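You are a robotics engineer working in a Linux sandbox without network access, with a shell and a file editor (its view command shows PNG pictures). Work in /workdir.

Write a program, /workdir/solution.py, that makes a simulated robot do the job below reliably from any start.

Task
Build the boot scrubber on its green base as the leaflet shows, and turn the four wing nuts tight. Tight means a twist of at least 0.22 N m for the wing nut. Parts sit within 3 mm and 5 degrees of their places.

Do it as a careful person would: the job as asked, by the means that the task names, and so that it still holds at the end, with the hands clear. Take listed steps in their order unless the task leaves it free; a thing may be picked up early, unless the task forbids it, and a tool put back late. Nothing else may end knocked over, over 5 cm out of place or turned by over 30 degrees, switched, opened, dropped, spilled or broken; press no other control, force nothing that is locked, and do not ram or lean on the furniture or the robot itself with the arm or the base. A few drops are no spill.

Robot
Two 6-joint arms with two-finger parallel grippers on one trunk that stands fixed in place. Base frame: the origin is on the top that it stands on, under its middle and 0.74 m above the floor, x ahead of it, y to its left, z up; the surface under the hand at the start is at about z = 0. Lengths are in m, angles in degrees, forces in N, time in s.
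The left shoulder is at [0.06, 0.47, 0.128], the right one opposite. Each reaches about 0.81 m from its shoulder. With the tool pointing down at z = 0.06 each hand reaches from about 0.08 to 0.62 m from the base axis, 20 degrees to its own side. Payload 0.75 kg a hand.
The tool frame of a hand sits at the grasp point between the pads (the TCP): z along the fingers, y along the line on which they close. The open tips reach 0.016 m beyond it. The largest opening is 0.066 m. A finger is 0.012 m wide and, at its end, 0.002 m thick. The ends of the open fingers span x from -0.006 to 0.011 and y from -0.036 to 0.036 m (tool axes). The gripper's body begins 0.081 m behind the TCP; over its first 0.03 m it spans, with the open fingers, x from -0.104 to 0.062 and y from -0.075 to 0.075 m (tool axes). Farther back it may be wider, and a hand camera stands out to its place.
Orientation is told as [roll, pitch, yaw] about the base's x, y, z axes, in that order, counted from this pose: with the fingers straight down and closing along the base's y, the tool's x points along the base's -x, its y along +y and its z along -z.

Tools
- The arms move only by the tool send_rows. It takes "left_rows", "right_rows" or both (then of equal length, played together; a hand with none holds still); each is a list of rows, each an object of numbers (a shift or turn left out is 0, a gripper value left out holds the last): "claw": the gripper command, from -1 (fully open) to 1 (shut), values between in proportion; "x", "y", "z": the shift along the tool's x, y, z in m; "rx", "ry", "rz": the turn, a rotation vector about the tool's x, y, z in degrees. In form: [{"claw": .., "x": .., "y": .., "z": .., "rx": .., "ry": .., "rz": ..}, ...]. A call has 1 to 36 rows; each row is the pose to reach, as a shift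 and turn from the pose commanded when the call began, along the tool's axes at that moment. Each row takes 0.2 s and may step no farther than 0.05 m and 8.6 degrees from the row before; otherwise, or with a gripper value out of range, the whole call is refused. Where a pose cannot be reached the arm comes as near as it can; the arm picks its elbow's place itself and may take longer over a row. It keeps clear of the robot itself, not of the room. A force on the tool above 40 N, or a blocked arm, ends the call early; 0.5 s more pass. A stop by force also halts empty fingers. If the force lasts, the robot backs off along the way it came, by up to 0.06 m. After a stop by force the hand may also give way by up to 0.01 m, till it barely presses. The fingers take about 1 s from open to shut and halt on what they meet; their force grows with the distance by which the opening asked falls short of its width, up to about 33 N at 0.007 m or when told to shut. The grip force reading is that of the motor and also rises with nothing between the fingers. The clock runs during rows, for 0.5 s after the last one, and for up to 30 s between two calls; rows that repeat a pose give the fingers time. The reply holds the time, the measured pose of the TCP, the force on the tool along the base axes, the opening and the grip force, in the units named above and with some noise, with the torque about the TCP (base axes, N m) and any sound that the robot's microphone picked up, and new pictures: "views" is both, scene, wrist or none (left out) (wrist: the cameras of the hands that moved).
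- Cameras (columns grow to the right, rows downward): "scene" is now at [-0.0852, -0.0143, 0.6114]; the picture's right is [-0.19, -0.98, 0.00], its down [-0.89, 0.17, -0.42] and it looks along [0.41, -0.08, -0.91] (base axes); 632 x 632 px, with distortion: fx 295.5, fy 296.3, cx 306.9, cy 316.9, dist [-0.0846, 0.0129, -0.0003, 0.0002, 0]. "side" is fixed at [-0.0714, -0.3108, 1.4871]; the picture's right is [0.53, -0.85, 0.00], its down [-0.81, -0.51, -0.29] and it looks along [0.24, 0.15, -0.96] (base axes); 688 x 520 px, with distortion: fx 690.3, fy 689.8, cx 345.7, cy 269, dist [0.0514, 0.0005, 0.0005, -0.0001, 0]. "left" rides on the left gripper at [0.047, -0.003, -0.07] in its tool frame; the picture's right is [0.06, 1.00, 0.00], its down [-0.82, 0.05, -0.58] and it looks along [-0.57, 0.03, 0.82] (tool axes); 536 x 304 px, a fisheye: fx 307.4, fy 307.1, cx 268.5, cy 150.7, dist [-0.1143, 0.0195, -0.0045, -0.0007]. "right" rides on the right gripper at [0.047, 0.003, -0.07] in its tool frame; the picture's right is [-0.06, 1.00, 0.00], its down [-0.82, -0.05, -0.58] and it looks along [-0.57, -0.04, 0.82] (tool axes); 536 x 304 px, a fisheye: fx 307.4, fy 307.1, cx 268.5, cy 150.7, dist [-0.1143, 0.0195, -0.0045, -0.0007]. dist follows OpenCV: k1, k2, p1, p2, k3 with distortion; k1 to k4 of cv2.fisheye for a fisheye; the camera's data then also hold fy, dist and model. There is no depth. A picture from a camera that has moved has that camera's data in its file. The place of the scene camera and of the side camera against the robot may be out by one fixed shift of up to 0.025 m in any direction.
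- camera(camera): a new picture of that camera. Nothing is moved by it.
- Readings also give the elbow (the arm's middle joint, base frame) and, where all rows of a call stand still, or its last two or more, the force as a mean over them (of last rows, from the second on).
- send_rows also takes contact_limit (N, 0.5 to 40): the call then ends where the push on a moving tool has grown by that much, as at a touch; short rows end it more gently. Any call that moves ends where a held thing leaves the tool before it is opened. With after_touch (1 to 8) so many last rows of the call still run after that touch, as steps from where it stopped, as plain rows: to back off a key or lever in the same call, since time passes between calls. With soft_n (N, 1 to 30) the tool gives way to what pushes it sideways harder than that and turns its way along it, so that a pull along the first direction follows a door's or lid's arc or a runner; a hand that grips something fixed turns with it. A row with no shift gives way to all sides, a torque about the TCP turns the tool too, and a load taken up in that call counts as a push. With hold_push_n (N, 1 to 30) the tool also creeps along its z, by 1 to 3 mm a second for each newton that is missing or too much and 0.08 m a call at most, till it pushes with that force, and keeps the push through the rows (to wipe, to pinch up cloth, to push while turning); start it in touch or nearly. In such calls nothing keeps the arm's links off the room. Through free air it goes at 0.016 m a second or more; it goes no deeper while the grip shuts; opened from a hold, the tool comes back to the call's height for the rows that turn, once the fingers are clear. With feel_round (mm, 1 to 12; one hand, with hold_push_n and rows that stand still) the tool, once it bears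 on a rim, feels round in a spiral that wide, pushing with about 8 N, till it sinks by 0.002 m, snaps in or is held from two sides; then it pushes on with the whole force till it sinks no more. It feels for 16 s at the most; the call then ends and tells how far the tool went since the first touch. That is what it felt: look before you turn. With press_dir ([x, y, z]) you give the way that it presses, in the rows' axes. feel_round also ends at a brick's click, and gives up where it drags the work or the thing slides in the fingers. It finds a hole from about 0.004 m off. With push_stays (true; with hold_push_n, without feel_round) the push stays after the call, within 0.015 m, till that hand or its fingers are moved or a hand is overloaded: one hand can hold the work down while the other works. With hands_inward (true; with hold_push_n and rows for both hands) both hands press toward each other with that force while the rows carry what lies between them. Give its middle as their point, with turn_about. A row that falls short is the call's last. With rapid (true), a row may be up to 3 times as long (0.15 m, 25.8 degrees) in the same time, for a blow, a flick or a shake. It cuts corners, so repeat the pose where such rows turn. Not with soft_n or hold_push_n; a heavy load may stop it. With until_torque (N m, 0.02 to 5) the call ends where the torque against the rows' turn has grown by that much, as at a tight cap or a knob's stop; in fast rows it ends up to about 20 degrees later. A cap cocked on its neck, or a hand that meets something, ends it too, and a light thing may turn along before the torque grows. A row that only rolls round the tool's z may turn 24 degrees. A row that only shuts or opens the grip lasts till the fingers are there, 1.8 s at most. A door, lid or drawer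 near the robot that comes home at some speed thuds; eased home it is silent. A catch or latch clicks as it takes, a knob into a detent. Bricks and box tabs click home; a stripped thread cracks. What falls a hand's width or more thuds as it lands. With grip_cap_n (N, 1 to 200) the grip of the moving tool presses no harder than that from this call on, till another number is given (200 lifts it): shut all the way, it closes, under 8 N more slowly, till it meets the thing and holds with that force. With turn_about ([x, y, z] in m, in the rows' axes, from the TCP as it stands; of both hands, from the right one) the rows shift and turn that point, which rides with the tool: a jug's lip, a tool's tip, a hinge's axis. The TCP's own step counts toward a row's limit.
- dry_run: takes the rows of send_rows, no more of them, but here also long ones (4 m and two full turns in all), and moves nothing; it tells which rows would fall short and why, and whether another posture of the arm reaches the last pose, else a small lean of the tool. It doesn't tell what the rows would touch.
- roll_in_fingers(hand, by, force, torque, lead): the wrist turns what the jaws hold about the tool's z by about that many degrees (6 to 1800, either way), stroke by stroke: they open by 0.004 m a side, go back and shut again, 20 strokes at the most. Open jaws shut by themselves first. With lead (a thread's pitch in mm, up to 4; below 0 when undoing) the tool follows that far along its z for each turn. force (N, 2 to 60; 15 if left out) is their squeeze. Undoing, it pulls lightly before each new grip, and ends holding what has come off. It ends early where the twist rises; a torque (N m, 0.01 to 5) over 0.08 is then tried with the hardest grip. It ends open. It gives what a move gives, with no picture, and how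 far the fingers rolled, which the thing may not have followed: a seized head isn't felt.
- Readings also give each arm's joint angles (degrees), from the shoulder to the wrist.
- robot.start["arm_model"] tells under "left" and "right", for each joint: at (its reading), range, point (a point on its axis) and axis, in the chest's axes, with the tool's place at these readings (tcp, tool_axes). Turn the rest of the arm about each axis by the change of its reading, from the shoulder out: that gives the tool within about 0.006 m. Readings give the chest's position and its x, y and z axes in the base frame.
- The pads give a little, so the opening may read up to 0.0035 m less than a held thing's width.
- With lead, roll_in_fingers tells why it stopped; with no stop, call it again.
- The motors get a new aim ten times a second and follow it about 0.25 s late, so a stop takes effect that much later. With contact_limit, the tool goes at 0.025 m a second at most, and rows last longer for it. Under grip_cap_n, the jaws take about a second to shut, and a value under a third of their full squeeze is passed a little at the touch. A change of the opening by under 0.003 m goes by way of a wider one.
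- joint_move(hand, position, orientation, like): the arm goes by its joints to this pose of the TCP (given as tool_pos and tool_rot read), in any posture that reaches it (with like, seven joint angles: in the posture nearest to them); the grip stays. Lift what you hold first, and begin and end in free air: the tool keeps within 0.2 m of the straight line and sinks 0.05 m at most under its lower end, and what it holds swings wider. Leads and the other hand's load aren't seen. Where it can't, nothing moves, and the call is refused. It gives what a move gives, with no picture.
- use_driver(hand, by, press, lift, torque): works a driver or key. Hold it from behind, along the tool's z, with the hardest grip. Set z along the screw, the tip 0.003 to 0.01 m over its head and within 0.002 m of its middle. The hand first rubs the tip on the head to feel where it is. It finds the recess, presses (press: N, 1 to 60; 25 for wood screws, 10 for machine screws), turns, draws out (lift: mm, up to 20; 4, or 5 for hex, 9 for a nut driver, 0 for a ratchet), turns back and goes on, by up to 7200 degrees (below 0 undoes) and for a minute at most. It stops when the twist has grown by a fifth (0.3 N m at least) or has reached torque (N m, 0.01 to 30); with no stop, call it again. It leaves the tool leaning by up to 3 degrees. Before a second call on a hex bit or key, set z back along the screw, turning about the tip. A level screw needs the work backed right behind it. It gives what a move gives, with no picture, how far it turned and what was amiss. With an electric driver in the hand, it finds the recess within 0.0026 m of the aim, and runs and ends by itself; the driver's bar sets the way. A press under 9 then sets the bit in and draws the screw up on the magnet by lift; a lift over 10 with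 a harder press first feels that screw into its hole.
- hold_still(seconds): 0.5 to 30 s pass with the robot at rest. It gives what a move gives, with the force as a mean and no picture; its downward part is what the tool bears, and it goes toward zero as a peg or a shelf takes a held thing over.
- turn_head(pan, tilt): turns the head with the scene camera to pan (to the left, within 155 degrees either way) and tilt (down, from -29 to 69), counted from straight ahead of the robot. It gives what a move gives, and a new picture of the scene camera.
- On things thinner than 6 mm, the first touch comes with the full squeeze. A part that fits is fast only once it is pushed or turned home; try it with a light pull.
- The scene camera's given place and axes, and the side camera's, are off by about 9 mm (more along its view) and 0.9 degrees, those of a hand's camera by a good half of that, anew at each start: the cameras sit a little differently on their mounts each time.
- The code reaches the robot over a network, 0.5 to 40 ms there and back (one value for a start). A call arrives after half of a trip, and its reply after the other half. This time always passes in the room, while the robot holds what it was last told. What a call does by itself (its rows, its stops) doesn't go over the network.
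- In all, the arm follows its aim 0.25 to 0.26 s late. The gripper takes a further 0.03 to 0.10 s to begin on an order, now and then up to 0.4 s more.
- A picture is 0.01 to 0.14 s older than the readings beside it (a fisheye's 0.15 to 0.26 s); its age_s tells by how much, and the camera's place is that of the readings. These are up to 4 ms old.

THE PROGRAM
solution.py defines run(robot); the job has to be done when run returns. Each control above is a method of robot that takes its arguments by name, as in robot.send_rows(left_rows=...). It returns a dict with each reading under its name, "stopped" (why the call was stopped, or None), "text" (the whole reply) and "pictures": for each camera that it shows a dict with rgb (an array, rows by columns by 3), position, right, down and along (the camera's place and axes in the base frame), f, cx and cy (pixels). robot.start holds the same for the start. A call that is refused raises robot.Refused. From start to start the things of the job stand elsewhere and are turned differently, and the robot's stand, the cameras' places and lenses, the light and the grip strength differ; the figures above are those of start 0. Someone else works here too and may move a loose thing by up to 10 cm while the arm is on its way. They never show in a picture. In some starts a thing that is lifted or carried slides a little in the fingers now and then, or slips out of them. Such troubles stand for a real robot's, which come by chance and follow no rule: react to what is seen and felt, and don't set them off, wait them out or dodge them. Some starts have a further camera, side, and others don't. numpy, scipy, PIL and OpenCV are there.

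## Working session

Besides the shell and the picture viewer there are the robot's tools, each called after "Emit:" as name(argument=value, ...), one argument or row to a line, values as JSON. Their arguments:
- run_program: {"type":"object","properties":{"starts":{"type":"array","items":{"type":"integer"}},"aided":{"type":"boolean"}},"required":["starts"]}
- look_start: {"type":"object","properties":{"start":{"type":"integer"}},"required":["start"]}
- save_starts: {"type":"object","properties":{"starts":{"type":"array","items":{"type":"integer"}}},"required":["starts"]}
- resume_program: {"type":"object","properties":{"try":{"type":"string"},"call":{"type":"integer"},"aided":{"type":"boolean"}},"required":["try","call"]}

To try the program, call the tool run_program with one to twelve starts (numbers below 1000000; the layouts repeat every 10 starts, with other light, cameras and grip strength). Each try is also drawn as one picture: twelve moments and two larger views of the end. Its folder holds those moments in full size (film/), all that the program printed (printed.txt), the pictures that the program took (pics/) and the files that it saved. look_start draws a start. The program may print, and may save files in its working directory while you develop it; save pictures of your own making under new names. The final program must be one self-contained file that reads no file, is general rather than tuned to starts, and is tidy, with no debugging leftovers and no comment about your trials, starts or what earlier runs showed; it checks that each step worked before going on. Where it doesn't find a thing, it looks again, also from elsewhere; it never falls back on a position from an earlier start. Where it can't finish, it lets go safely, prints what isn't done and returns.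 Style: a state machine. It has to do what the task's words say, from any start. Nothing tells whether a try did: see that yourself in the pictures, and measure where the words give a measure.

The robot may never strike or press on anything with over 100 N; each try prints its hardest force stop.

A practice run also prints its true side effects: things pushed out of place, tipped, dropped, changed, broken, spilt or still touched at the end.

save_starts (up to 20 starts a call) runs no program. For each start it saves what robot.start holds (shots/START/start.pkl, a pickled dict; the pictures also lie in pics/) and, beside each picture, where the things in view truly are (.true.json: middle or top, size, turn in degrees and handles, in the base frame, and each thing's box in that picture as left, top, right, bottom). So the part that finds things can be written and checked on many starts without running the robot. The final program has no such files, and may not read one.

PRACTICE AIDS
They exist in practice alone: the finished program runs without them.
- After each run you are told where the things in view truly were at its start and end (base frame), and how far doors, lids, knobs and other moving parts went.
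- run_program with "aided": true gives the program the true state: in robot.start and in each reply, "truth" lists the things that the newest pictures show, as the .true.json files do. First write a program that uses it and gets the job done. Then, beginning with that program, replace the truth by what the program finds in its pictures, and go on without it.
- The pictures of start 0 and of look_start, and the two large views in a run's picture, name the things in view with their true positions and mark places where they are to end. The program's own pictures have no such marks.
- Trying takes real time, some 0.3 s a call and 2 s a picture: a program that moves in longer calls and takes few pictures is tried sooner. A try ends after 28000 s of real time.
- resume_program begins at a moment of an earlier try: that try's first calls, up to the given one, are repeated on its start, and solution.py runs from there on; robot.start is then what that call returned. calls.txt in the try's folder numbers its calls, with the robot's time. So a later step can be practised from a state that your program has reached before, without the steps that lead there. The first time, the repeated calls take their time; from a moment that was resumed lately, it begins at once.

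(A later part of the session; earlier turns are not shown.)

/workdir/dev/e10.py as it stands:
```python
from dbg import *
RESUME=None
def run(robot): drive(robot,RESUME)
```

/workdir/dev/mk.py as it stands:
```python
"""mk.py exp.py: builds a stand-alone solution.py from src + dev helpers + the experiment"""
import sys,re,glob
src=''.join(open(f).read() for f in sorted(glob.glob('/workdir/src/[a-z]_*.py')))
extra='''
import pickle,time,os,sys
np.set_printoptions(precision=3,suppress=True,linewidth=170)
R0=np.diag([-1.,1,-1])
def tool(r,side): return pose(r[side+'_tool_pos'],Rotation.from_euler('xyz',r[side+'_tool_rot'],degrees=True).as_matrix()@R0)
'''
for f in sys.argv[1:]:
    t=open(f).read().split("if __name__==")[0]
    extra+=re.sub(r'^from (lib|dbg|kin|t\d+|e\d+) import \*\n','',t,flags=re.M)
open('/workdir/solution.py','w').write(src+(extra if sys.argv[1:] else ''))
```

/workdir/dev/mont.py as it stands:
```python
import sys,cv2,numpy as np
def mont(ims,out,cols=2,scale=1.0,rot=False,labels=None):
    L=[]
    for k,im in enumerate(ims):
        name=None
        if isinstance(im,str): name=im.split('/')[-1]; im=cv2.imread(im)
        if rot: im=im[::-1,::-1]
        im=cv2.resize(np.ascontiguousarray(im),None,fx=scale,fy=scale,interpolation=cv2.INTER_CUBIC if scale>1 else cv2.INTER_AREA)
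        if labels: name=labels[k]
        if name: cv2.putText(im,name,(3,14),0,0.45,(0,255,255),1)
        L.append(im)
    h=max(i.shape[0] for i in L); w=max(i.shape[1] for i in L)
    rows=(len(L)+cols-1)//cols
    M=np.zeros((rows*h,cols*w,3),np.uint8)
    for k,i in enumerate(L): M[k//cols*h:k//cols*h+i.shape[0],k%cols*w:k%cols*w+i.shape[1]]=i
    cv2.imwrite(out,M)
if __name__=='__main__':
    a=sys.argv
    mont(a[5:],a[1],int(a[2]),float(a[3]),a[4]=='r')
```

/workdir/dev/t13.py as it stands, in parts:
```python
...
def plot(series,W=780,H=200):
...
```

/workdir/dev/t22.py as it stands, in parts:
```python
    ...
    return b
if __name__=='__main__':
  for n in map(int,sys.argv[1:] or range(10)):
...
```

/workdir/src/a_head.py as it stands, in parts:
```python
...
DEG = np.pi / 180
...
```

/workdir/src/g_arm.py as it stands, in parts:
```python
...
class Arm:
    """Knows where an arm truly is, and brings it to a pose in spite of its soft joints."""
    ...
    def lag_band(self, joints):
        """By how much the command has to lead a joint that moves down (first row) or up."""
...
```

View /workdir/v/a.jpg

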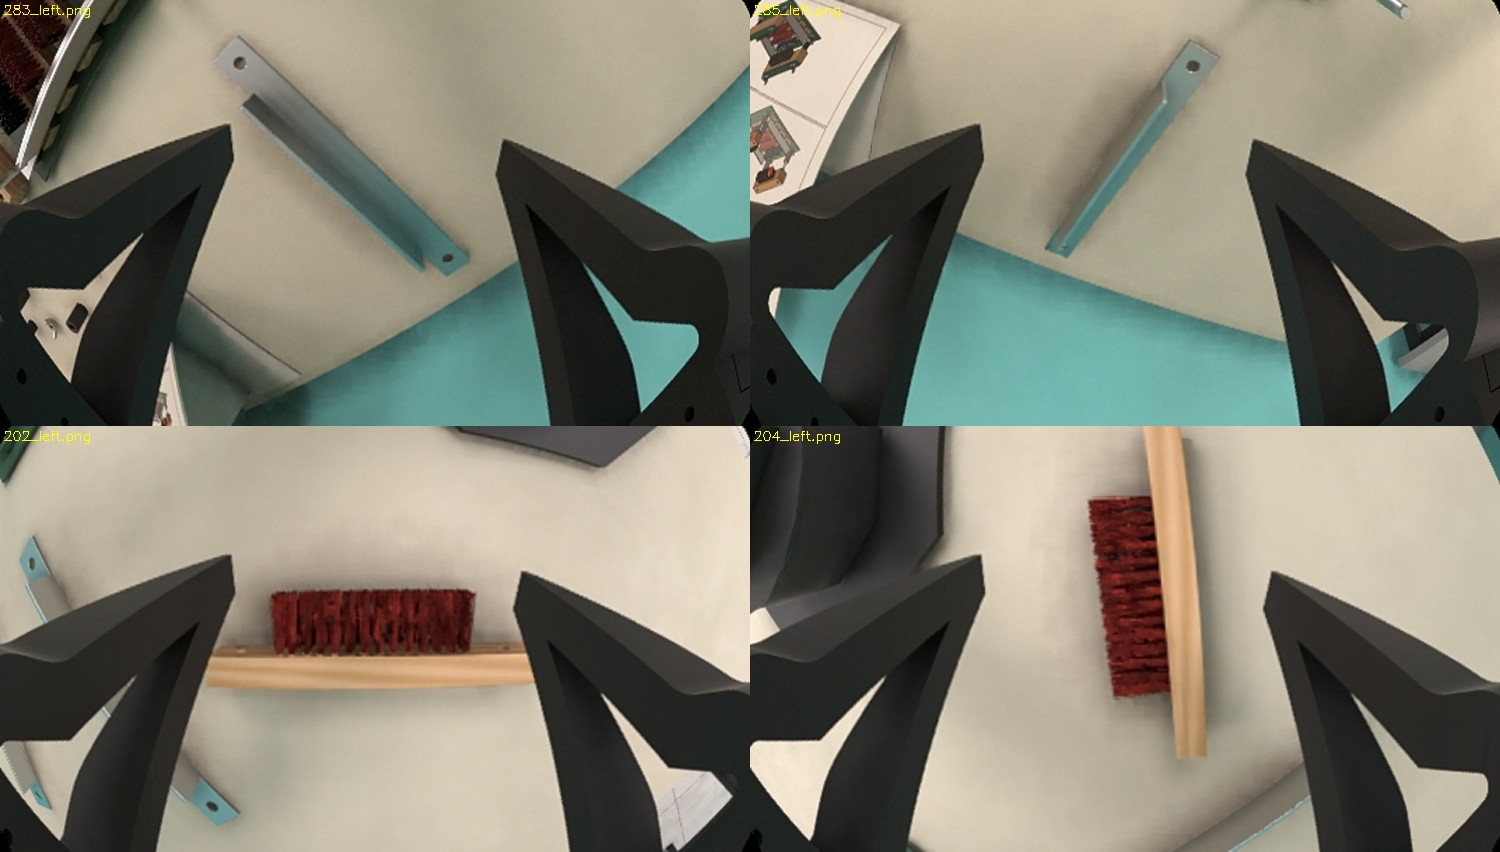

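```bash
cd /workdir/dev; python3 - <<'E'
from lib import *
M=pickle.load(open('../runs/020_start35/moves.pkl','rb'))
for side,(t0,aim0,r0,known),aims,t1,r1,load,stop,free,last,trim,o in M:
    if 943<t1<958 or 997<t1<1009:
        print('%.0f'%t1,len(aims),'want-read',((last-r1)/DEG).round(2) if last is not None else None,'aim-read',((aims[-1]-r1)/DEG).round(2),'daim',((aims[-1]-aim0)/DEG).round(2)[:1],'dread',((r1-r0)/DEG).round(2)[:1],'trim',(trim[:,0]/DEG).round(2), (r1/DEG).round()[:3])
# statistics of small free moves: waist
import collections
for s in (30,34,35,39):
    M=pickle.load(open('../runs/020_start%d/moves.pkl'%s,'rb')); E=[]
    for side,(t0,aim0,r0,known),aims,t1,r1,load,stop,free,last,trim,o in M:
        if free and not stop and last is not None: E.append(np.r_[(last-r0),(last-r1),(aims[-1]-r1)]/DEG)
    E=np.array(E)
    for name,sel in (('small',lambda d:abs(d)<0.6),('mid',lambda d:(abs(d)>=0.6)&(abs(d)<5)),('big',lambda d:abs(d)>=5)):
        print(s,name,' '.join('%d: rms %.2f max %.2f lead %.2f|'%(sel(E[:,j]).sum(),np.sqrt(np.mean(E[sel(E[:,j]),6+j]**2)),abs(E[sel(E[:,j]),6+j]).max(),np.median((E[:,12+j]*np.sign(E[:,j]))[sel(E[:,j])])) for j in range(3)))
E
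```

```text
943 16 want-read [ 0.08  0.06  0.01 -0.74 -0.05  1.24] aim-read [ 0.8  -0.56 -0.94 -0.81  0.04  0.89] daim [34.53] dread [34.44] trim [-0.36  0.46] [ 81.  12. 105.]
945 6 want-read [ 0.01  0.2  -0.36 -0.05  0.12  0.37] aim-read [ 0.78 -0.47 -1.33 -0.63  0.1   0.32] daim [0.43] dread [0.54] trim [-0.36  0.51] [81. 28. 78.]
947 5 want-read [-0.02 -0.1  -0.26 -0.14 -0.34  0.24] aim-read [ 0.75 -0.66 -0.31 -0.75 -0.28  1.21] daim [-0.01] dread [0.08] trim [-0.36  0.51] [81. 29. 79.]
948 5 want-read [-0.02 -0.06  0.33  0.19  0.05 -0.06] aim-read [ 0.49 -1.9  -0.85 -0.51 -0.09  1.05] daim [-0.26] dread [0.] trim [-0.36  0.5 ] [81. 29. 79.]
950 4 want-read [-0.02  0.06 -0.11 -0.08  0.18 -0.09] aim-read [ 0.21 -1.95 -0.31 -0.45  0.16  0.51] daim [-0.29] dread [-0.01] trim [-0.36  0.49] [81. 29. 79.]
953 12 want-read [-0.02 -0.09  0.05  0.1   0.    0.17] aim-read [-0.05 -0.71 -0.21 -0.46 -0.11  0.34] daim [-0.26] dread [0.] trim [-0.36  0.49] [81. 32. 82.]
954 5 want-read [ 0.39  0.04 -0.04 -0.02  0.03 -0.02] aim-read [ 0.07 -0.63 -0.27 -0.44 -0.09  1.06] daim [-0.28] dread [-0.41] trim [-0.36  0.49] [81. 32. 82.]
956 5 want-read [-0.16 -0.04 -0.15 -0.05  0.3  -0.27] aim-read [ 0.59 -0.69 -0.66 -0.51  0.25  0.67] daim [1.06] dread [0.55] trim [-0.36  0.49] [81. 32. 82.]
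957 4 want-read [ 0.83 -0.08 -0.02 -0.09  0.01  0.25] aim-read [ 0.21 -1.18 -0.97 -0.61  0.07  0.52] daim [-1.36] dread [-0.99] trim [-0.36  0.39] [80. 32. 82.]
999 7 want-read [-0.04  0.09 -0.5  -0.38  0.41  0.61] aim-read [ 0.74 -0.44 -1.51 -0.66  0.47  1.21] daim [5.54] dread [5.71] trim [-0.36  0.52] [81. 28. 78.]
1000 5 want-read [-0.06 -0.12 -0.07 -0.2   0.02  0.33] aim-read [ 0.7  -0.6  -0.35 -0.71  0.04  1.24] daim [-0.03] dread [0.09] trim [-0.36  0.5 ] [81. 29. 79.]
1003 11 want-read [-0.06  0.02 -0.1   0.08  0.03 -0.15] aim-read [ 0.01 -0.53 -0.41 -0.55  0.06  0.95] daim [-0.68] dread [0.01] trim [-0.36  0.46] [81. 31. 82.]
1005 5 want-read [ 0.67 -0.06 -0.18  0.03  0.08  0.05] aim-read [ 0.05 -0.6  -0.55 -0.54  0.14  0.56] daim [-0.69] dread [-0.73] trim [-0.36  0.46] [81. 32. 82.]
1007 7 want-read [-0.15 -0.08  0.27  0.09 -0.24 -0.07] aim-read [ 0.57 -1.43 -0.98 -0.46  0.04  0.69] daim [1.34] dread [0.82] trim [-0.06  0.46] [81. 32. 82.]
1008 4 want-read [ 0.34 -0.07  0.32  0.12 -0.39 -0.09] aim-read [ 0.02 -2.07 -0.16 -0.38 -0.28  0.45] daim [-1.04] dread [-0.49] trim [-0.06  0.37] [81. 32. 82.]
1009 1 want-read None aim-read [ 0.05 -0.41 -0.47  0.01 -0.19 -0.22] daim [0.] dread [-0.01] trim [-0.01 -0.05] [ 95. -21. 117.]
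30 small 375: rms 0.17 max 0.76 lead 0.21| 209: rms 0.22 max 0.86 lead -0.15| 195: rms 0.25 max 1.10 lead 0.08|
30 mid 89: rms 0.40 max 1.80 lead 0.29| 253: rms 0.92 max 6.29 lead -0.04| 200: rms 0.88 max 11.37 lead 0.11|
30 big 296: rms 28.46 max 89.24 lead 0.23| 298: rms 8.80 max 37.49 lead 0.49| 365: rms 9.54 max 47.09 lead 0.49|
34 small 314: rms 0.13 max 0.52 lead 0.19| 179: rms 0.51 max 6.00 lead -0.08| 151: rms 0.33 max 1.89 lead 0.16|
34 mid 48: rms 0.34 max 1.62 lead 0.29| 151: rms 0.34 max 1.17 lead 0.00| 156: rms 0.60 max 5.61 lead 0.11|
34 big 187: rms 19.57 max 88.65 lead 0.25| 219: rms 5.78 max 31.26 lead 0.33| 242: rms 7.18 max 36.99 lead 0.41|
35 small 302: rms 0.12 max 0.83 lead 0.22| 175: rms 0.17 max 0.70 lead -0.15| 148: rms 0.27 max 1.25 lead 0.01|
35 mid 51: rms 0.26 max 1.45 lead 0.26| 167: rms 0.29 max 1.78 lead -0.15| 156: rms 0.53 max 5.41 lead -0.01|
35 big 240: rms 23.32 max 88.50 lead 0.27| 251: rms 7.28 max 32.75 lead 0.18| 289: rms 8.43 max 37.04 lead 0.27|
39 small 301: rms 0.13 max 1.04 lead 0.22| 165: rms 0.18 max 0.73 lead -0.31| 138: rms 0.23 max 0.86 lead 0.01|
39 mid 34: rms 0.44 max 2.33 lead 0.29| 148: rms 0.78 max 8.85 lead -0.28| 149: rms 0.31 max 1.55 lead 0.01|
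39 big 213: rms 18.75 max 76.27 lead 0.26| 235: rms 6.39 max 33.01 lead 0.50| 261: rms 8.14 max 39.74 lead 0.16|
```

```bash
cd /workdir/dev; cat > t25.py <<'E'
from lib import *
class A: pass
def data(s,run='020'):
    M=pickle.load(open('../runs/%s_start%d/moves.pkl'%(run,s),'rb')); D={'left':[],'right':[]}
    for side,(t0,aim0,r0,known),aims,t1,r1,load,stop,free,last,trim,o in M:
        if not(free and not stop and last is not None and known): continue
        a=A(); a.side=side; a.load=load; a.trim=0; band=Arm.lag_band(a,r1)
        path=np.r_[aim0[None],aims]; d=np.diff(path,axis=0)
        # direction of the last net motion of the command
        dr=r1-r0; tail=aims[-1]-path[max(0,len(path)-6)]
        if abs(last-r1).max()>3*DEG: continue
        sign=np.where((abs(dr)>0.12*DEG)&(np.sign(tail)==np.sign(dr)),np.sign(dr),0)
        D[side].append(np.r_[t1,r1,sign,aims[-1]-r1-np.where(sign>0,band[1],band[0]),np.where(sign>0,trim[1],trim[0])])
    return {k:np.array(v) for k,v in D.items()}
if __name__=='__main__':
  import matplotlib; matplotlib.use('Agg'); import matplotlib.pyplot as plt
  fig,ax=plt.subplots(4,6,figsize=(20,11))
  for i,s in enumerate((35,39)):
    for k,(side,E) in enumerate(data(s).items()):
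        for j in range(6):
            for sg,c in((1,'r'),(-1,'b')):
                m=E[:,7+j]==sg; ax[2*i+k,j].plot(E[m,1+j]/DEG if j!=0 or 1 else E[m,0],E[m,13+j]/DEG,c+'.',ms=3)
            ax[2*i+k,j].set_ylim(-1.2,1.2); ax[2*i+k,j].grid(); ax[2*i+k,j].set_title('%d %s J%d'%(s,side,j+1))
  plt.tight_layout(); plt.savefig('../v/a.png',dpi=80)
E
python3 t25.py
```

```text
Traceback (most recent call last):
  File "/workdir/dev/t25.py", line 16, in <module>
    import matplotlib; matplotlib.use('Agg'); import matplotlib.pyplot as plt
    ^^^^^^^^^^^^^^^^^
ModuleNotFoundError: No module named 'matplotlib'
```

```bash
cd /workdir/dev; python3 - <<'E'
from t25 import *
W,H=270,220; im=np.full((H*4,W*6,3),255,np.uint8)
for i,s in enumerate((35,39)):
    for k,(side,E) in enumerate(data(s).items()):
        for j in range(6):
            x0,y0=j*W,(2*i+k)*H; q=E[:,1+j]/DEG; lo,hi=q.min(),q.max()
            for v in(-1,-.5,0,.5,1): cv2.line(im,(x0,int(y0+H/2-v*90)),(x0+W-8,int(y0+H/2-v*90)),(200,200,200) if v else (0,0,0))
            for e in E:
                if e[7+j]: cv2.circle(im,(int(x0+(e[1+j]/DEG-lo)/(hi-lo)*(W-10)),int(y0+H/2-np.clip(e[13+j]/DEG,-1.2,1.2)*90)),2,(0,0,255) if e[7+j]>0 else (255,0,0),-1)
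            cv2.putText(im,'%d %s J%d %.0f..%.0f'%(s,side,j+1,lo,hi),(x0+3,y0+14),0,0.45,(0,0,0))
cv2.imwrite('../v/a.png',im)
E
```

```text
(no output)
```

View /workdir/v/a.png

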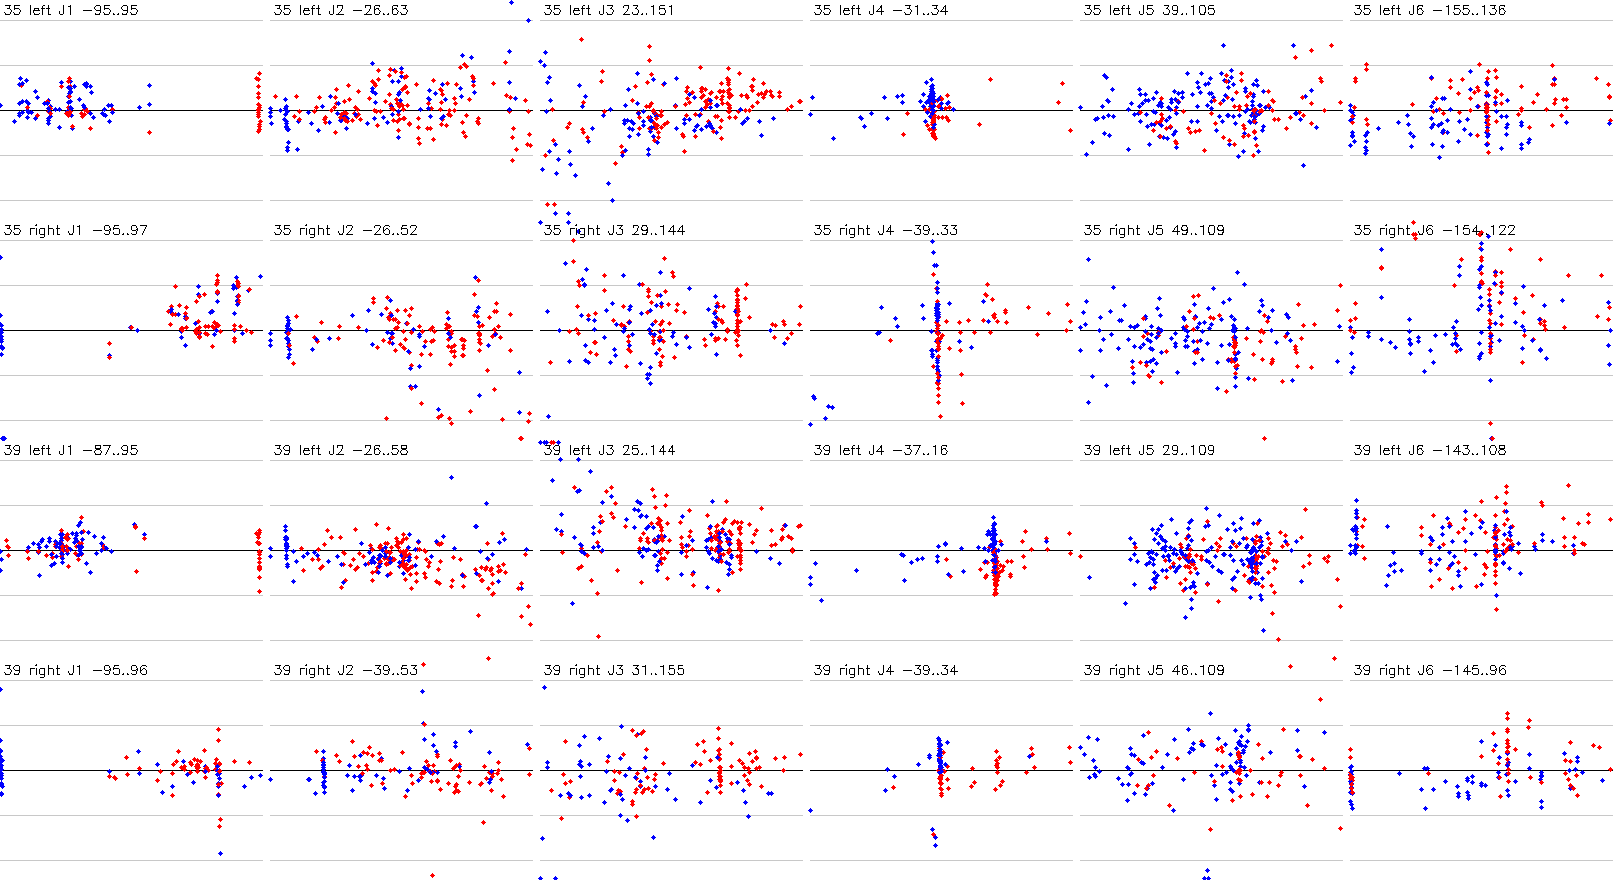

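```bash
cd /workdir/dev; python3 - <<'E'
from t25 import *
D=[E for s in (30,34,35,39,36,33) for E in data(s).values() if len(E)]
def ev(g,h,decay=1):
    R=[[] for _ in range(6)]
    for E in D:
        c=np.zeros(6); t=np.zeros((2,6))
        for e in E:
            for j in range(6):
                if e[7+j]:
                    k=int(e[7+j]>0); r=e[13+j]-c[j]-t[k,j]; R[j].append(r); r=np.clip(r,-.5*DEG,.5*DEG); c[j]=c[j]*decay+g*r; t[k,j]=t[k,j]*decay+h*r
    return np.array([np.mean(np.minimum(abs(np.array(r)),DEG)) for r in R])/DEG
print('used',np.array([np.mean(np.minimum(abs(np.concatenate([(E[:,13+j]-E[:,19+j])[E[:,7+j]!=0] for E in D])),DEG)) for j in range(6)])/DEG)
for g,h,d in((0,0,1),(0,.6,1),(.6,0,1),(.4,0,1),(.25,0,1),(.4,.1,1),(.4,.1,.9),(.5,.1,.8),(.25,.05,.95)): print(g,h,d,ev(g,h,d))
E=data(35)['right']
for e in E[::6]: print('%.0f'%e[0],(e[13:19]/DEG).round(1),e[7:13].astype(int))
E
grep joint_move ../runs/020_start35/calls.txt | tr '\n' ';'
```

```text
used [0.151 0.175 0.235 0.162 0.213 0.212]
0 0 1 [0.153 0.176 0.237 0.163 0.208 0.218]
0 0.6 1 [0.147 0.173 0.233 0.153 0.211 0.21 ]
0.6 0 1 [0.149 0.179 0.243 0.179 0.21  0.234]
0.4 0 1 [0.143 0.171 0.234 0.167 0.202 0.221]
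0.25 0 1 [0.139 0.166 0.229 0.161 0.196 0.213]
0.4 0.1 1 [0.146 0.171 0.229 0.152 0.205 0.21 ]
0.4 0.1 0.9 [0.141 0.167 0.225 0.155 0.2   0.211]
0.5 0.1 0.8 [0.145 0.17  0.228 0.163 0.202 0.219]
0.25 0.05 0.95 [0.138 0.163 0.221 0.149 0.195 0.203]
27 [-0.  -0.1  0.   0.2 -0.   0.1] [-1 -1  1  0 -1 -1]
127 [-0.2 -0.2  0.2 -0.   0.  -0.1] [-1 -1  1  1 -1 -1]
366 [ 0.2 -1.   0.7  0.1 -0.6 -0.2] [ 1  1 -1  1  1 -1]
626 [-1.5 -0.   0.2  0.5 -0.2 -1.4] [-1 -1  1  1  1 -1]
730 [ 0.1 -0.9  0.5 -0.4 -0.2  0.1] [ 1  1  1  1 -1 -1]
758 [ 1.  -0.4 -0.1 -0.3  0.1  0.5] [ 0  1  1  0 -1  1]
783 [ 0.5 -0.2 -0.1 -0.5  0.1  1.3] [ 0 -1 -1  0  1  0]
947 [ 1.  -0.2 -0.1 -0.6 -0.2  1.1] [ 0  1  1  0 -1  1]
957 [ 0.5  0.8 -0.1 -0.5 -0.   0.7] [-1  0 -1  0  1 -1]
1005 [ 0.3 -0.2 -0.4 -0.4  0.2  0.7] [-1  1  1  0 -1 -1]
1051 [ 1.  -0.3 -0.1 -0.6  0.   1.1] [ 0  1  1 -1 -1  0]
1080 [ 0.4 -0.3 -0.  -0.5 -0.1  0.7] [1 0 1 1 1 0]
1128 [-1.8 -0.1  0.2  0.8  0.  -1.4] [-1 -1  1  0 -1  1]
1153 [ 0.9 -1.   0.6  0.  -0.3  0.4] [ 0  1  1  0 -1  0]
1185 [ 1.  -0.8  0.4 -0.5 -0.6  1.1] [ 0  1  1  0 -1  0]
1232 [ 1.2 -0.2 -0.  -0.8  0.3  1.1] [ 0  1  1 -1 -1  1]
1282 [ 0.1 -0.  -0.  -0.1 -0.1  0.1] [-1  1 -1  1 -1  1]
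1302 [ 0.6 -0.   0.7  0.   0.2  0.1] [0 1 0 0 0 0]
1444 [ 0.1  0.  -0.1  0.   0.1 -0.2] [ 1 -1  1 -1 -1 -1]
1469 [ 0.5  1.6 -0.2  0.2  0.1  0.6] [ 0  0 -1 -1  1  0]
1492 [ 0.  -0.1  0.1 -0.1  0.   0.4] [ 1 -1  1  1 -1  1]
1518 [ 0.3 -0.1 -0.1 -0.2  0.   0.4] [ 0 -1 -1  1  1 -1]
1631 [ 0.3 -0.1  0.1  0.2  0.   0.1] [ 0  1  1 -1 -1  0]
1649 [ 0.4  1.6  0.7  0.2  0.1 -0. ] [0 0 0 0 0 0]
1706 [ 0.  -0.2  0.   0.3 -0.  -0.1] [ 1  1 -1  0  1 -1]
1774 [ 0.6  0.1  0.2 -0.1  0.  -0.1] [ 0 -1  1  0  0 -1]
1915 [ 0.   0.2 -0.3  0.2  0.3 -0.1] [ 1  1 -1  1 -1 -1]
2250 [ 0.6  0.4  0.4 -0.   0.1 -0. ] [ 0  1  0  1  0 -1]
2280 [ 0.5  1.4  0.1  0.3 -0.2  0.2] [ 0  0  1  0 -1  0]
2348 [ 0.4  0.4 -0.1  0.2  0.  -0.6] [ 0  1  1  1 -1  0]
2373 [ 0.1 -0.3  0.4  0.1 -0.4  0.2] [ 0  1  1  0 -1  0]
2395 [ 0.9  2.1  1.3  0.3 -0.4 -0. ] [0 0 0 0 0 0]
2467 [ 0.  -0.1  0.4  0.2 -0.2 -0.2] [ 1  1  0 -1 -1 -1]
2497 [-0.  -0.3  0.5  0.1 -0.5 -0.1] [-1  1 -1  1  1 -1]
2570 [ 0.1  0.1  0.3  0.2 -0.4  0.3] [-1 -1  1  0  1 -1]
2665 [ 0.5  0.2 -0.1  0.7 -0.1 -0.4] [ 0  1  1  0 -1 -1]
2678 [-0.1  0.2  0.   0.3 -0.2  0.2] [-1 -1 -1 -1  1  1]
2845 [-0.3 -0.2  0.4  0.5 -0.4 -0.2] [ 1 -1 -1 -1  1  1]
1 0.8 s joint_move;10 15.8 s joint_move;134 295.0 s joint_move;550 1244.5 s joint_move;810 1856.2 s joint_move;966 2233.7 s joint_move;1226 2928.2 s joint_move;1275 3028.2 s joint_move;
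```

```bash
cd /workdir; wc -l src/* dev/mk.py dev/dbg.py dev/e10.py; cat src/a_head.py src/b_kinematics.py src/c_solids.py
```

```text
    78 src/a_head.py
    51 src/b_kinematics.py
   121 src/c_solids.py
   269 src/d_vision.py
    61 src/e_parts.py
   130 src/f_search.py
   175 src/g_arm.py
    60 src/h_kinds.py
   148 src/i_bench.py
   304 src/j_cell.py
   130 src/k_plan.py
   439 src/m_job.py
    13 dev/mk.py
   108 dev/dbg.py
     3 dev/e10.py
  2090 total
"""Builds the boot scrubber on its green base with two soft arms and three cameras."""

import functools
import itertools

import cv2
import numpy as np
from scipy import ndimage
from scipy.optimize import least_squares
from scipy.spatial import ConvexHull
from scipy.spatial.transform import Rotation

MM = 0.001
DEG = np.pi / 180
X, Y, Z = np.eye(3)


# ---------------------------------------------------------------- poses (4 x 4 matrices)

def pose(position=(0, 0, 0), rotation=None):
    result = np.eye(4)
    result[:3, 3] = position
    if rotation is not None:
        result[:3, :3] = rotation
    return result


def turn(vector):
    """Rotation matrix of a rotation vector."""
    return cv2.Rodrigues(np.asarray(vector, float))[0]


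def turn_vector(rotation):
    return Rotation.from_matrix(rotation[:3, :3]).as_rotvec()


def flat_pose(x, y, z, yaw):
    return pose((x, y, z), turn(Z * yaw))


def inverse(frame):
    return pose(-frame[:3, :3].T @ frame[:3, 3], frame[:3, :3].T)


def carry(frame, points):
    return np.asarray(points, float) @ frame[:3, :3].T + frame[:3, 3]


def nudged(frame, step):
    """The pose shifted by step[:3] and turned about its own origin by step[3:], in outer axes."""
    return pose(frame[:3, 3] + step[:3], turn(step[3:]) @ frame[:3, :3])


def gap(frame, other):
    """The step that nudges `other` into `frame`."""
    return np.r_[frame[:3, 3] - other[:3, 3], turn_vector(frame[:3, :3] @ other[:3, :3].T)]


def raised(frame, height):
    return pose(Z * height) @ frame


def yaw_of(frame):
    return np.arctan2(frame[1, 0], frame[0, 0])


def wrap(angle, period=2 * np.pi):
    return (angle + period / 2) % period - period / 2


def norm(vectors):
    return np.linalg.norm(vectors, axis=-1)


def unit(vectors):
    return vectors / np.maximum(norm(vectors), 1e-12)[..., None]


# ---------------------------------------------------------------- the arms' build

SHOULDERS = {"left": np.array([0.06, 0.47, 0.128]), "right": np.array([0.06, -0.47, 0.128])}
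UPPER_ARM, FOREARM, HAND = np.array([0.06, 0.0, 0.3]), 0.3, 0.1997
LINKS = ((Z, 0 * X), (Y, 0 * X), (Y, UPPER_ARM), (X, FOREARM * X), (Y, 0 * X), (X, 0 * X))
LINK_TO_TOOL = pose(HAND * X, [[0, 0, 1], [0, 1, 0], [-1, 0, 0]])
DOWN = np.diag([-1.0, 1.0, -1.0])
LOWEST = np.array([-165, -80, 22, -120, 12, -166]) * DEG
HIGHEST = np.array([165, 66, 165, 120, 119, 166]) * DEG


def link_poses(side, joints):
    """The poses of the six links and, last, of the tool."""
    frames = [pose(SHOULDERS[side])]
    for (axis, offset), angle in zip(LINKS, joints - np.array([0, 0, np.pi / 2, 0, 0, 0])):
        frames.append(frames[-1] @ pose(offset, turn(axis * angle)))
    return frames[1:] + [frames[-1] @ LINK_TO_TOOL]


def tool_pose(side, joints):
    return link_poses(side, joints)[-1]


def joints_for(side, tool):
    """Joint angles (elbow up, wrist bent down) that give the tool's pose; NaN beyond the reach."""
    wrist = tool[:3, 3] - HAND * tool[:3, 2] - SHOULDERS[side]
    upper, kink = norm(UPPER_ARM), np.arctan2(UPPER_ARM[0], UPPER_ARM[2])
    cosine = (wrist @ wrist - upper ** 2 - FOREARM ** 2) / (2 * upper * FOREARM)
    if abs(cosine) > 1:
        return np.full(6, np.nan)
    bend, waist = np.arccos(cosine), np.arctan2(wrist[1], wrist[0])
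    shoulder = (np.arctan2(np.hypot(wrist[0], wrist[1]), wrist[2]) - kink
                - np.arctan2(FOREARM * np.sin(bend), upper + FOREARM * cosine))
    forearm = turn(Z * waist) @ turn(Y * (shoulder + bend + kink - np.pi / 2))
    rest = forearm.T @ tool[:3, :3] @ LINK_TO_TOOL[:3, :3].T
    return np.array([waist, shoulder, bend + kink, np.arctan2(rest[1, 0], -rest[2, 0]),
                     np.arccos(np.clip(rest[0, 0], -1, 1)), np.arctan2(rest[0, 1], rest[0, 2])])


def jacobian(side, joints):
    """How the tool shifts and turns per radian of each joint."""
    *links, tool = link_poses(side, joints)
    axes = np.array([link[:3, :3] @ axis for link, (axis, _) in zip(links, LINKS)])
    return np.r_[np.cross(axes, [tool[:3, 3] - link[:3, 3] for link in links]).T, axes.T]


def read_pose(reply, side):
    rotation = Rotation.from_euler("xyz", reply[side + "_tool_rot"], degrees=True).as_matrix()
    return pose(reply[side + "_tool_pos"], rotation @ DOWN)


# ---------------------------------------------------------------- shapes

TABLE, GREEN, WOOD, BLACK, RED, YELLOW, HOLE, CLUTTER, PAPER, STEEL, BLADE, RIDGE = range(12)
COLOURS = np.array([(200, 190, 160), (55, 100, 68), (200, 152, 105), (38, 38, 38), (105, 30, 24),
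                    (165, 125, 30), (12, 9, 6), (0, 0, 0), (215, 205, 190)] + [(150, 160, 160)] * 3, np.float32)


class Solid:
    """A convex piece of one material. Only `sharp` pieces have an outline worth fitting."""

    def __init__(self, corners, material, sharp=True):
        self.corners, self.material, self.sharp = np.asarray(corners, float), material, sharp
        hull = ConvexHull(self.corners)
        _, first, face = np.unique(hull.equations.round(5) + 0.0, axis=0, return_index=True,
                                   return_inverse=True)
        self.planes = hull.equations[first]
        edges = [(*np.delete(hull.simplices[i], k), face[i], face[j])
                 for i, neighbours in enumerate(hull.neighbors) for k, j in enumerate(neighbours)
                 if i < j and face[i] != face[j]]
        edges = np.array(edges)
        self.ends, self.faces = self.corners[edges[:, :2]], self.planes[edges[:, 2:]]
        self.middle = (self.corners.min(0) + self.corners.max(0)) / 2
        self.radius = norm(self.corners - self.middle).max()
        self.wire = np.unique(self.edge_points(max(10 * MM, self.radius / 20)).round(6), axis=0)

    def distance(self, points):
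        """A lower bound of each point's distance from the piece; below zero inside it."""
        return (points @ self.planes[:, :3].T + self.planes[:, 3]).max(-1)

    def edge_points(self, spacing):
        counts = np.ceil(norm(self.ends[:, 1] - self.ends[:, 0]) / spacing).astype(int) + 1
        return np.concatenate([np.linspace(a, b, count) for (a, b), count in zip(self.ends, counts)])

    def entry(self, eye, rays):
        """How far each unit ray from the eye runs before it enters (inf if it misses)."""
        depth = np.full(len(rays), np.inf)
        offset = self.middle - eye
        near = np.flatnonzero(offset @ offset - np.maximum(rays @ offset, 0) ** 2 < self.radius ** 2)
        if len(near):
            slope = rays[near] @ self.planes[:, :3].T + 1e-12
            reach = -(self.planes[:, :3] @ eye + self.planes[:, 3]) / slope
            enter = np.where(slope < 0, reach, 0).max(1)
            leave = np.where(slope > 0, reach, np.inf).min(1)
            depth[near] = np.where(enter < leave, enter, np.inf)
        return depth


def box(xs, ys, zs, material, sharp=True):
    return Solid(np.array(list(itertools.product(xs, ys, zs))) * MM, material, sharp)


def lathe(x, y, profile, material, sides=16, sharp=True):
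    """An upright round piece; the profile lists (radius, height) in mm."""
    angles = np.arange(sides) * 2 * np.pi / sides
    swell = 2 / (1 + np.cos(np.pi / sides))
    return Solid(np.array([(x + swell * r * np.cos(a), y + swell * r * np.sin(a), z)
                           for r, z in profile for a in angles]) * MM, material, sharp)


def plate(outline, ys, material, sharp=True):
    """A piece with the same (x, z) outline between two y, in mm."""
    return Solid(np.array([(x, y, z) for x, z in outline for y in ys]) * MM, material, sharp)


def mouth(x, y, z, radius, material=HOLE):
    """The opening of a hole in a top face."""
    return lathe(x, y, [(radius, z - 0.05), (radius, z + 0.05)], material)


class Body:
    def __init__(self, solids, frame):
        self.solids, self.frame = solids, frame

    def outline(self, eye):
        """Ends, inner point and material of the edges that bound each piece as seen from the eye."""
        local = np.r_[carry(inverse(self.frame), eye), 1]
        ends, inner, material = [np.zeros((0, 2, 3))], [np.zeros((0, 3))], [np.zeros(0, int)]
        for solid in self.solids:
            if solid.sharp:
                front = solid.faces @ local > 0
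                ends.append(solid.ends[front[:, 0] != front[:, 1]])
                inner.append(np.tile(solid.middle, (len(ends[-1]), 1)))
                material.append(np.full(len(ends[-1]), solid.material))
        return np.concatenate(ends), np.concatenate(inner), np.concatenate(material)

    def corners(self):
        return carry(self.frame, np.concatenate([solid.corners for solid in self.solids]))


class Crowd:
    """Bodies that stand still, made ready for asking how near others come to them."""

    def __init__(self, bodies):
        self.pieces = [(solid, inverse(body.frame), carry(body.frame, solid.wire))
                       for body in bodies for solid in body.solids if solid.material not in (HOLE, RIDGE)]
        self.lows = np.array([wire.min(0) for _, _, wire in self.pieces]).reshape(-1, 3)
        self.highs = np.array([wire.max(0) for _, _, wire in self.pieces]).reshape(-1, 3)

    def clearance(self, bodies, enough=0.03):
        """The least distance of the bodies from the crowd, or `enough` if it is more."""
        for solid, back, wire in Crowd(bodies).pieces:
            apart = np.maximum(self.lows - wire.max(0), wire.min(0) - self.highs).max(1)
            for i in np.flatnonzero(apart < max(enough, 0)):
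                other, other_back, other_wire = self.pieces[i]
                enough = min(enough, other.distance(carry(other_back, wire)).min(),
                             solid.distance(carry(back, other_wire)).min())
        return enough


def cast(bodies, eye, rays):
    """Distance to and material of the first thing that each ray meets."""
    depth, material = np.full(len(rays), np.inf), np.full(len(rays), TABLE)
    for body in bodies:
        local_eye, local_rays = carry(inverse(body.frame), eye), rays @ body.frame[:3, :3]
        for solid in body.solids:
            entry = solid.entry(local_eye, local_rays)
            closer = entry < depth
            depth[closer], material[closer] = entry[closer], solid.material
    return depth, material
```

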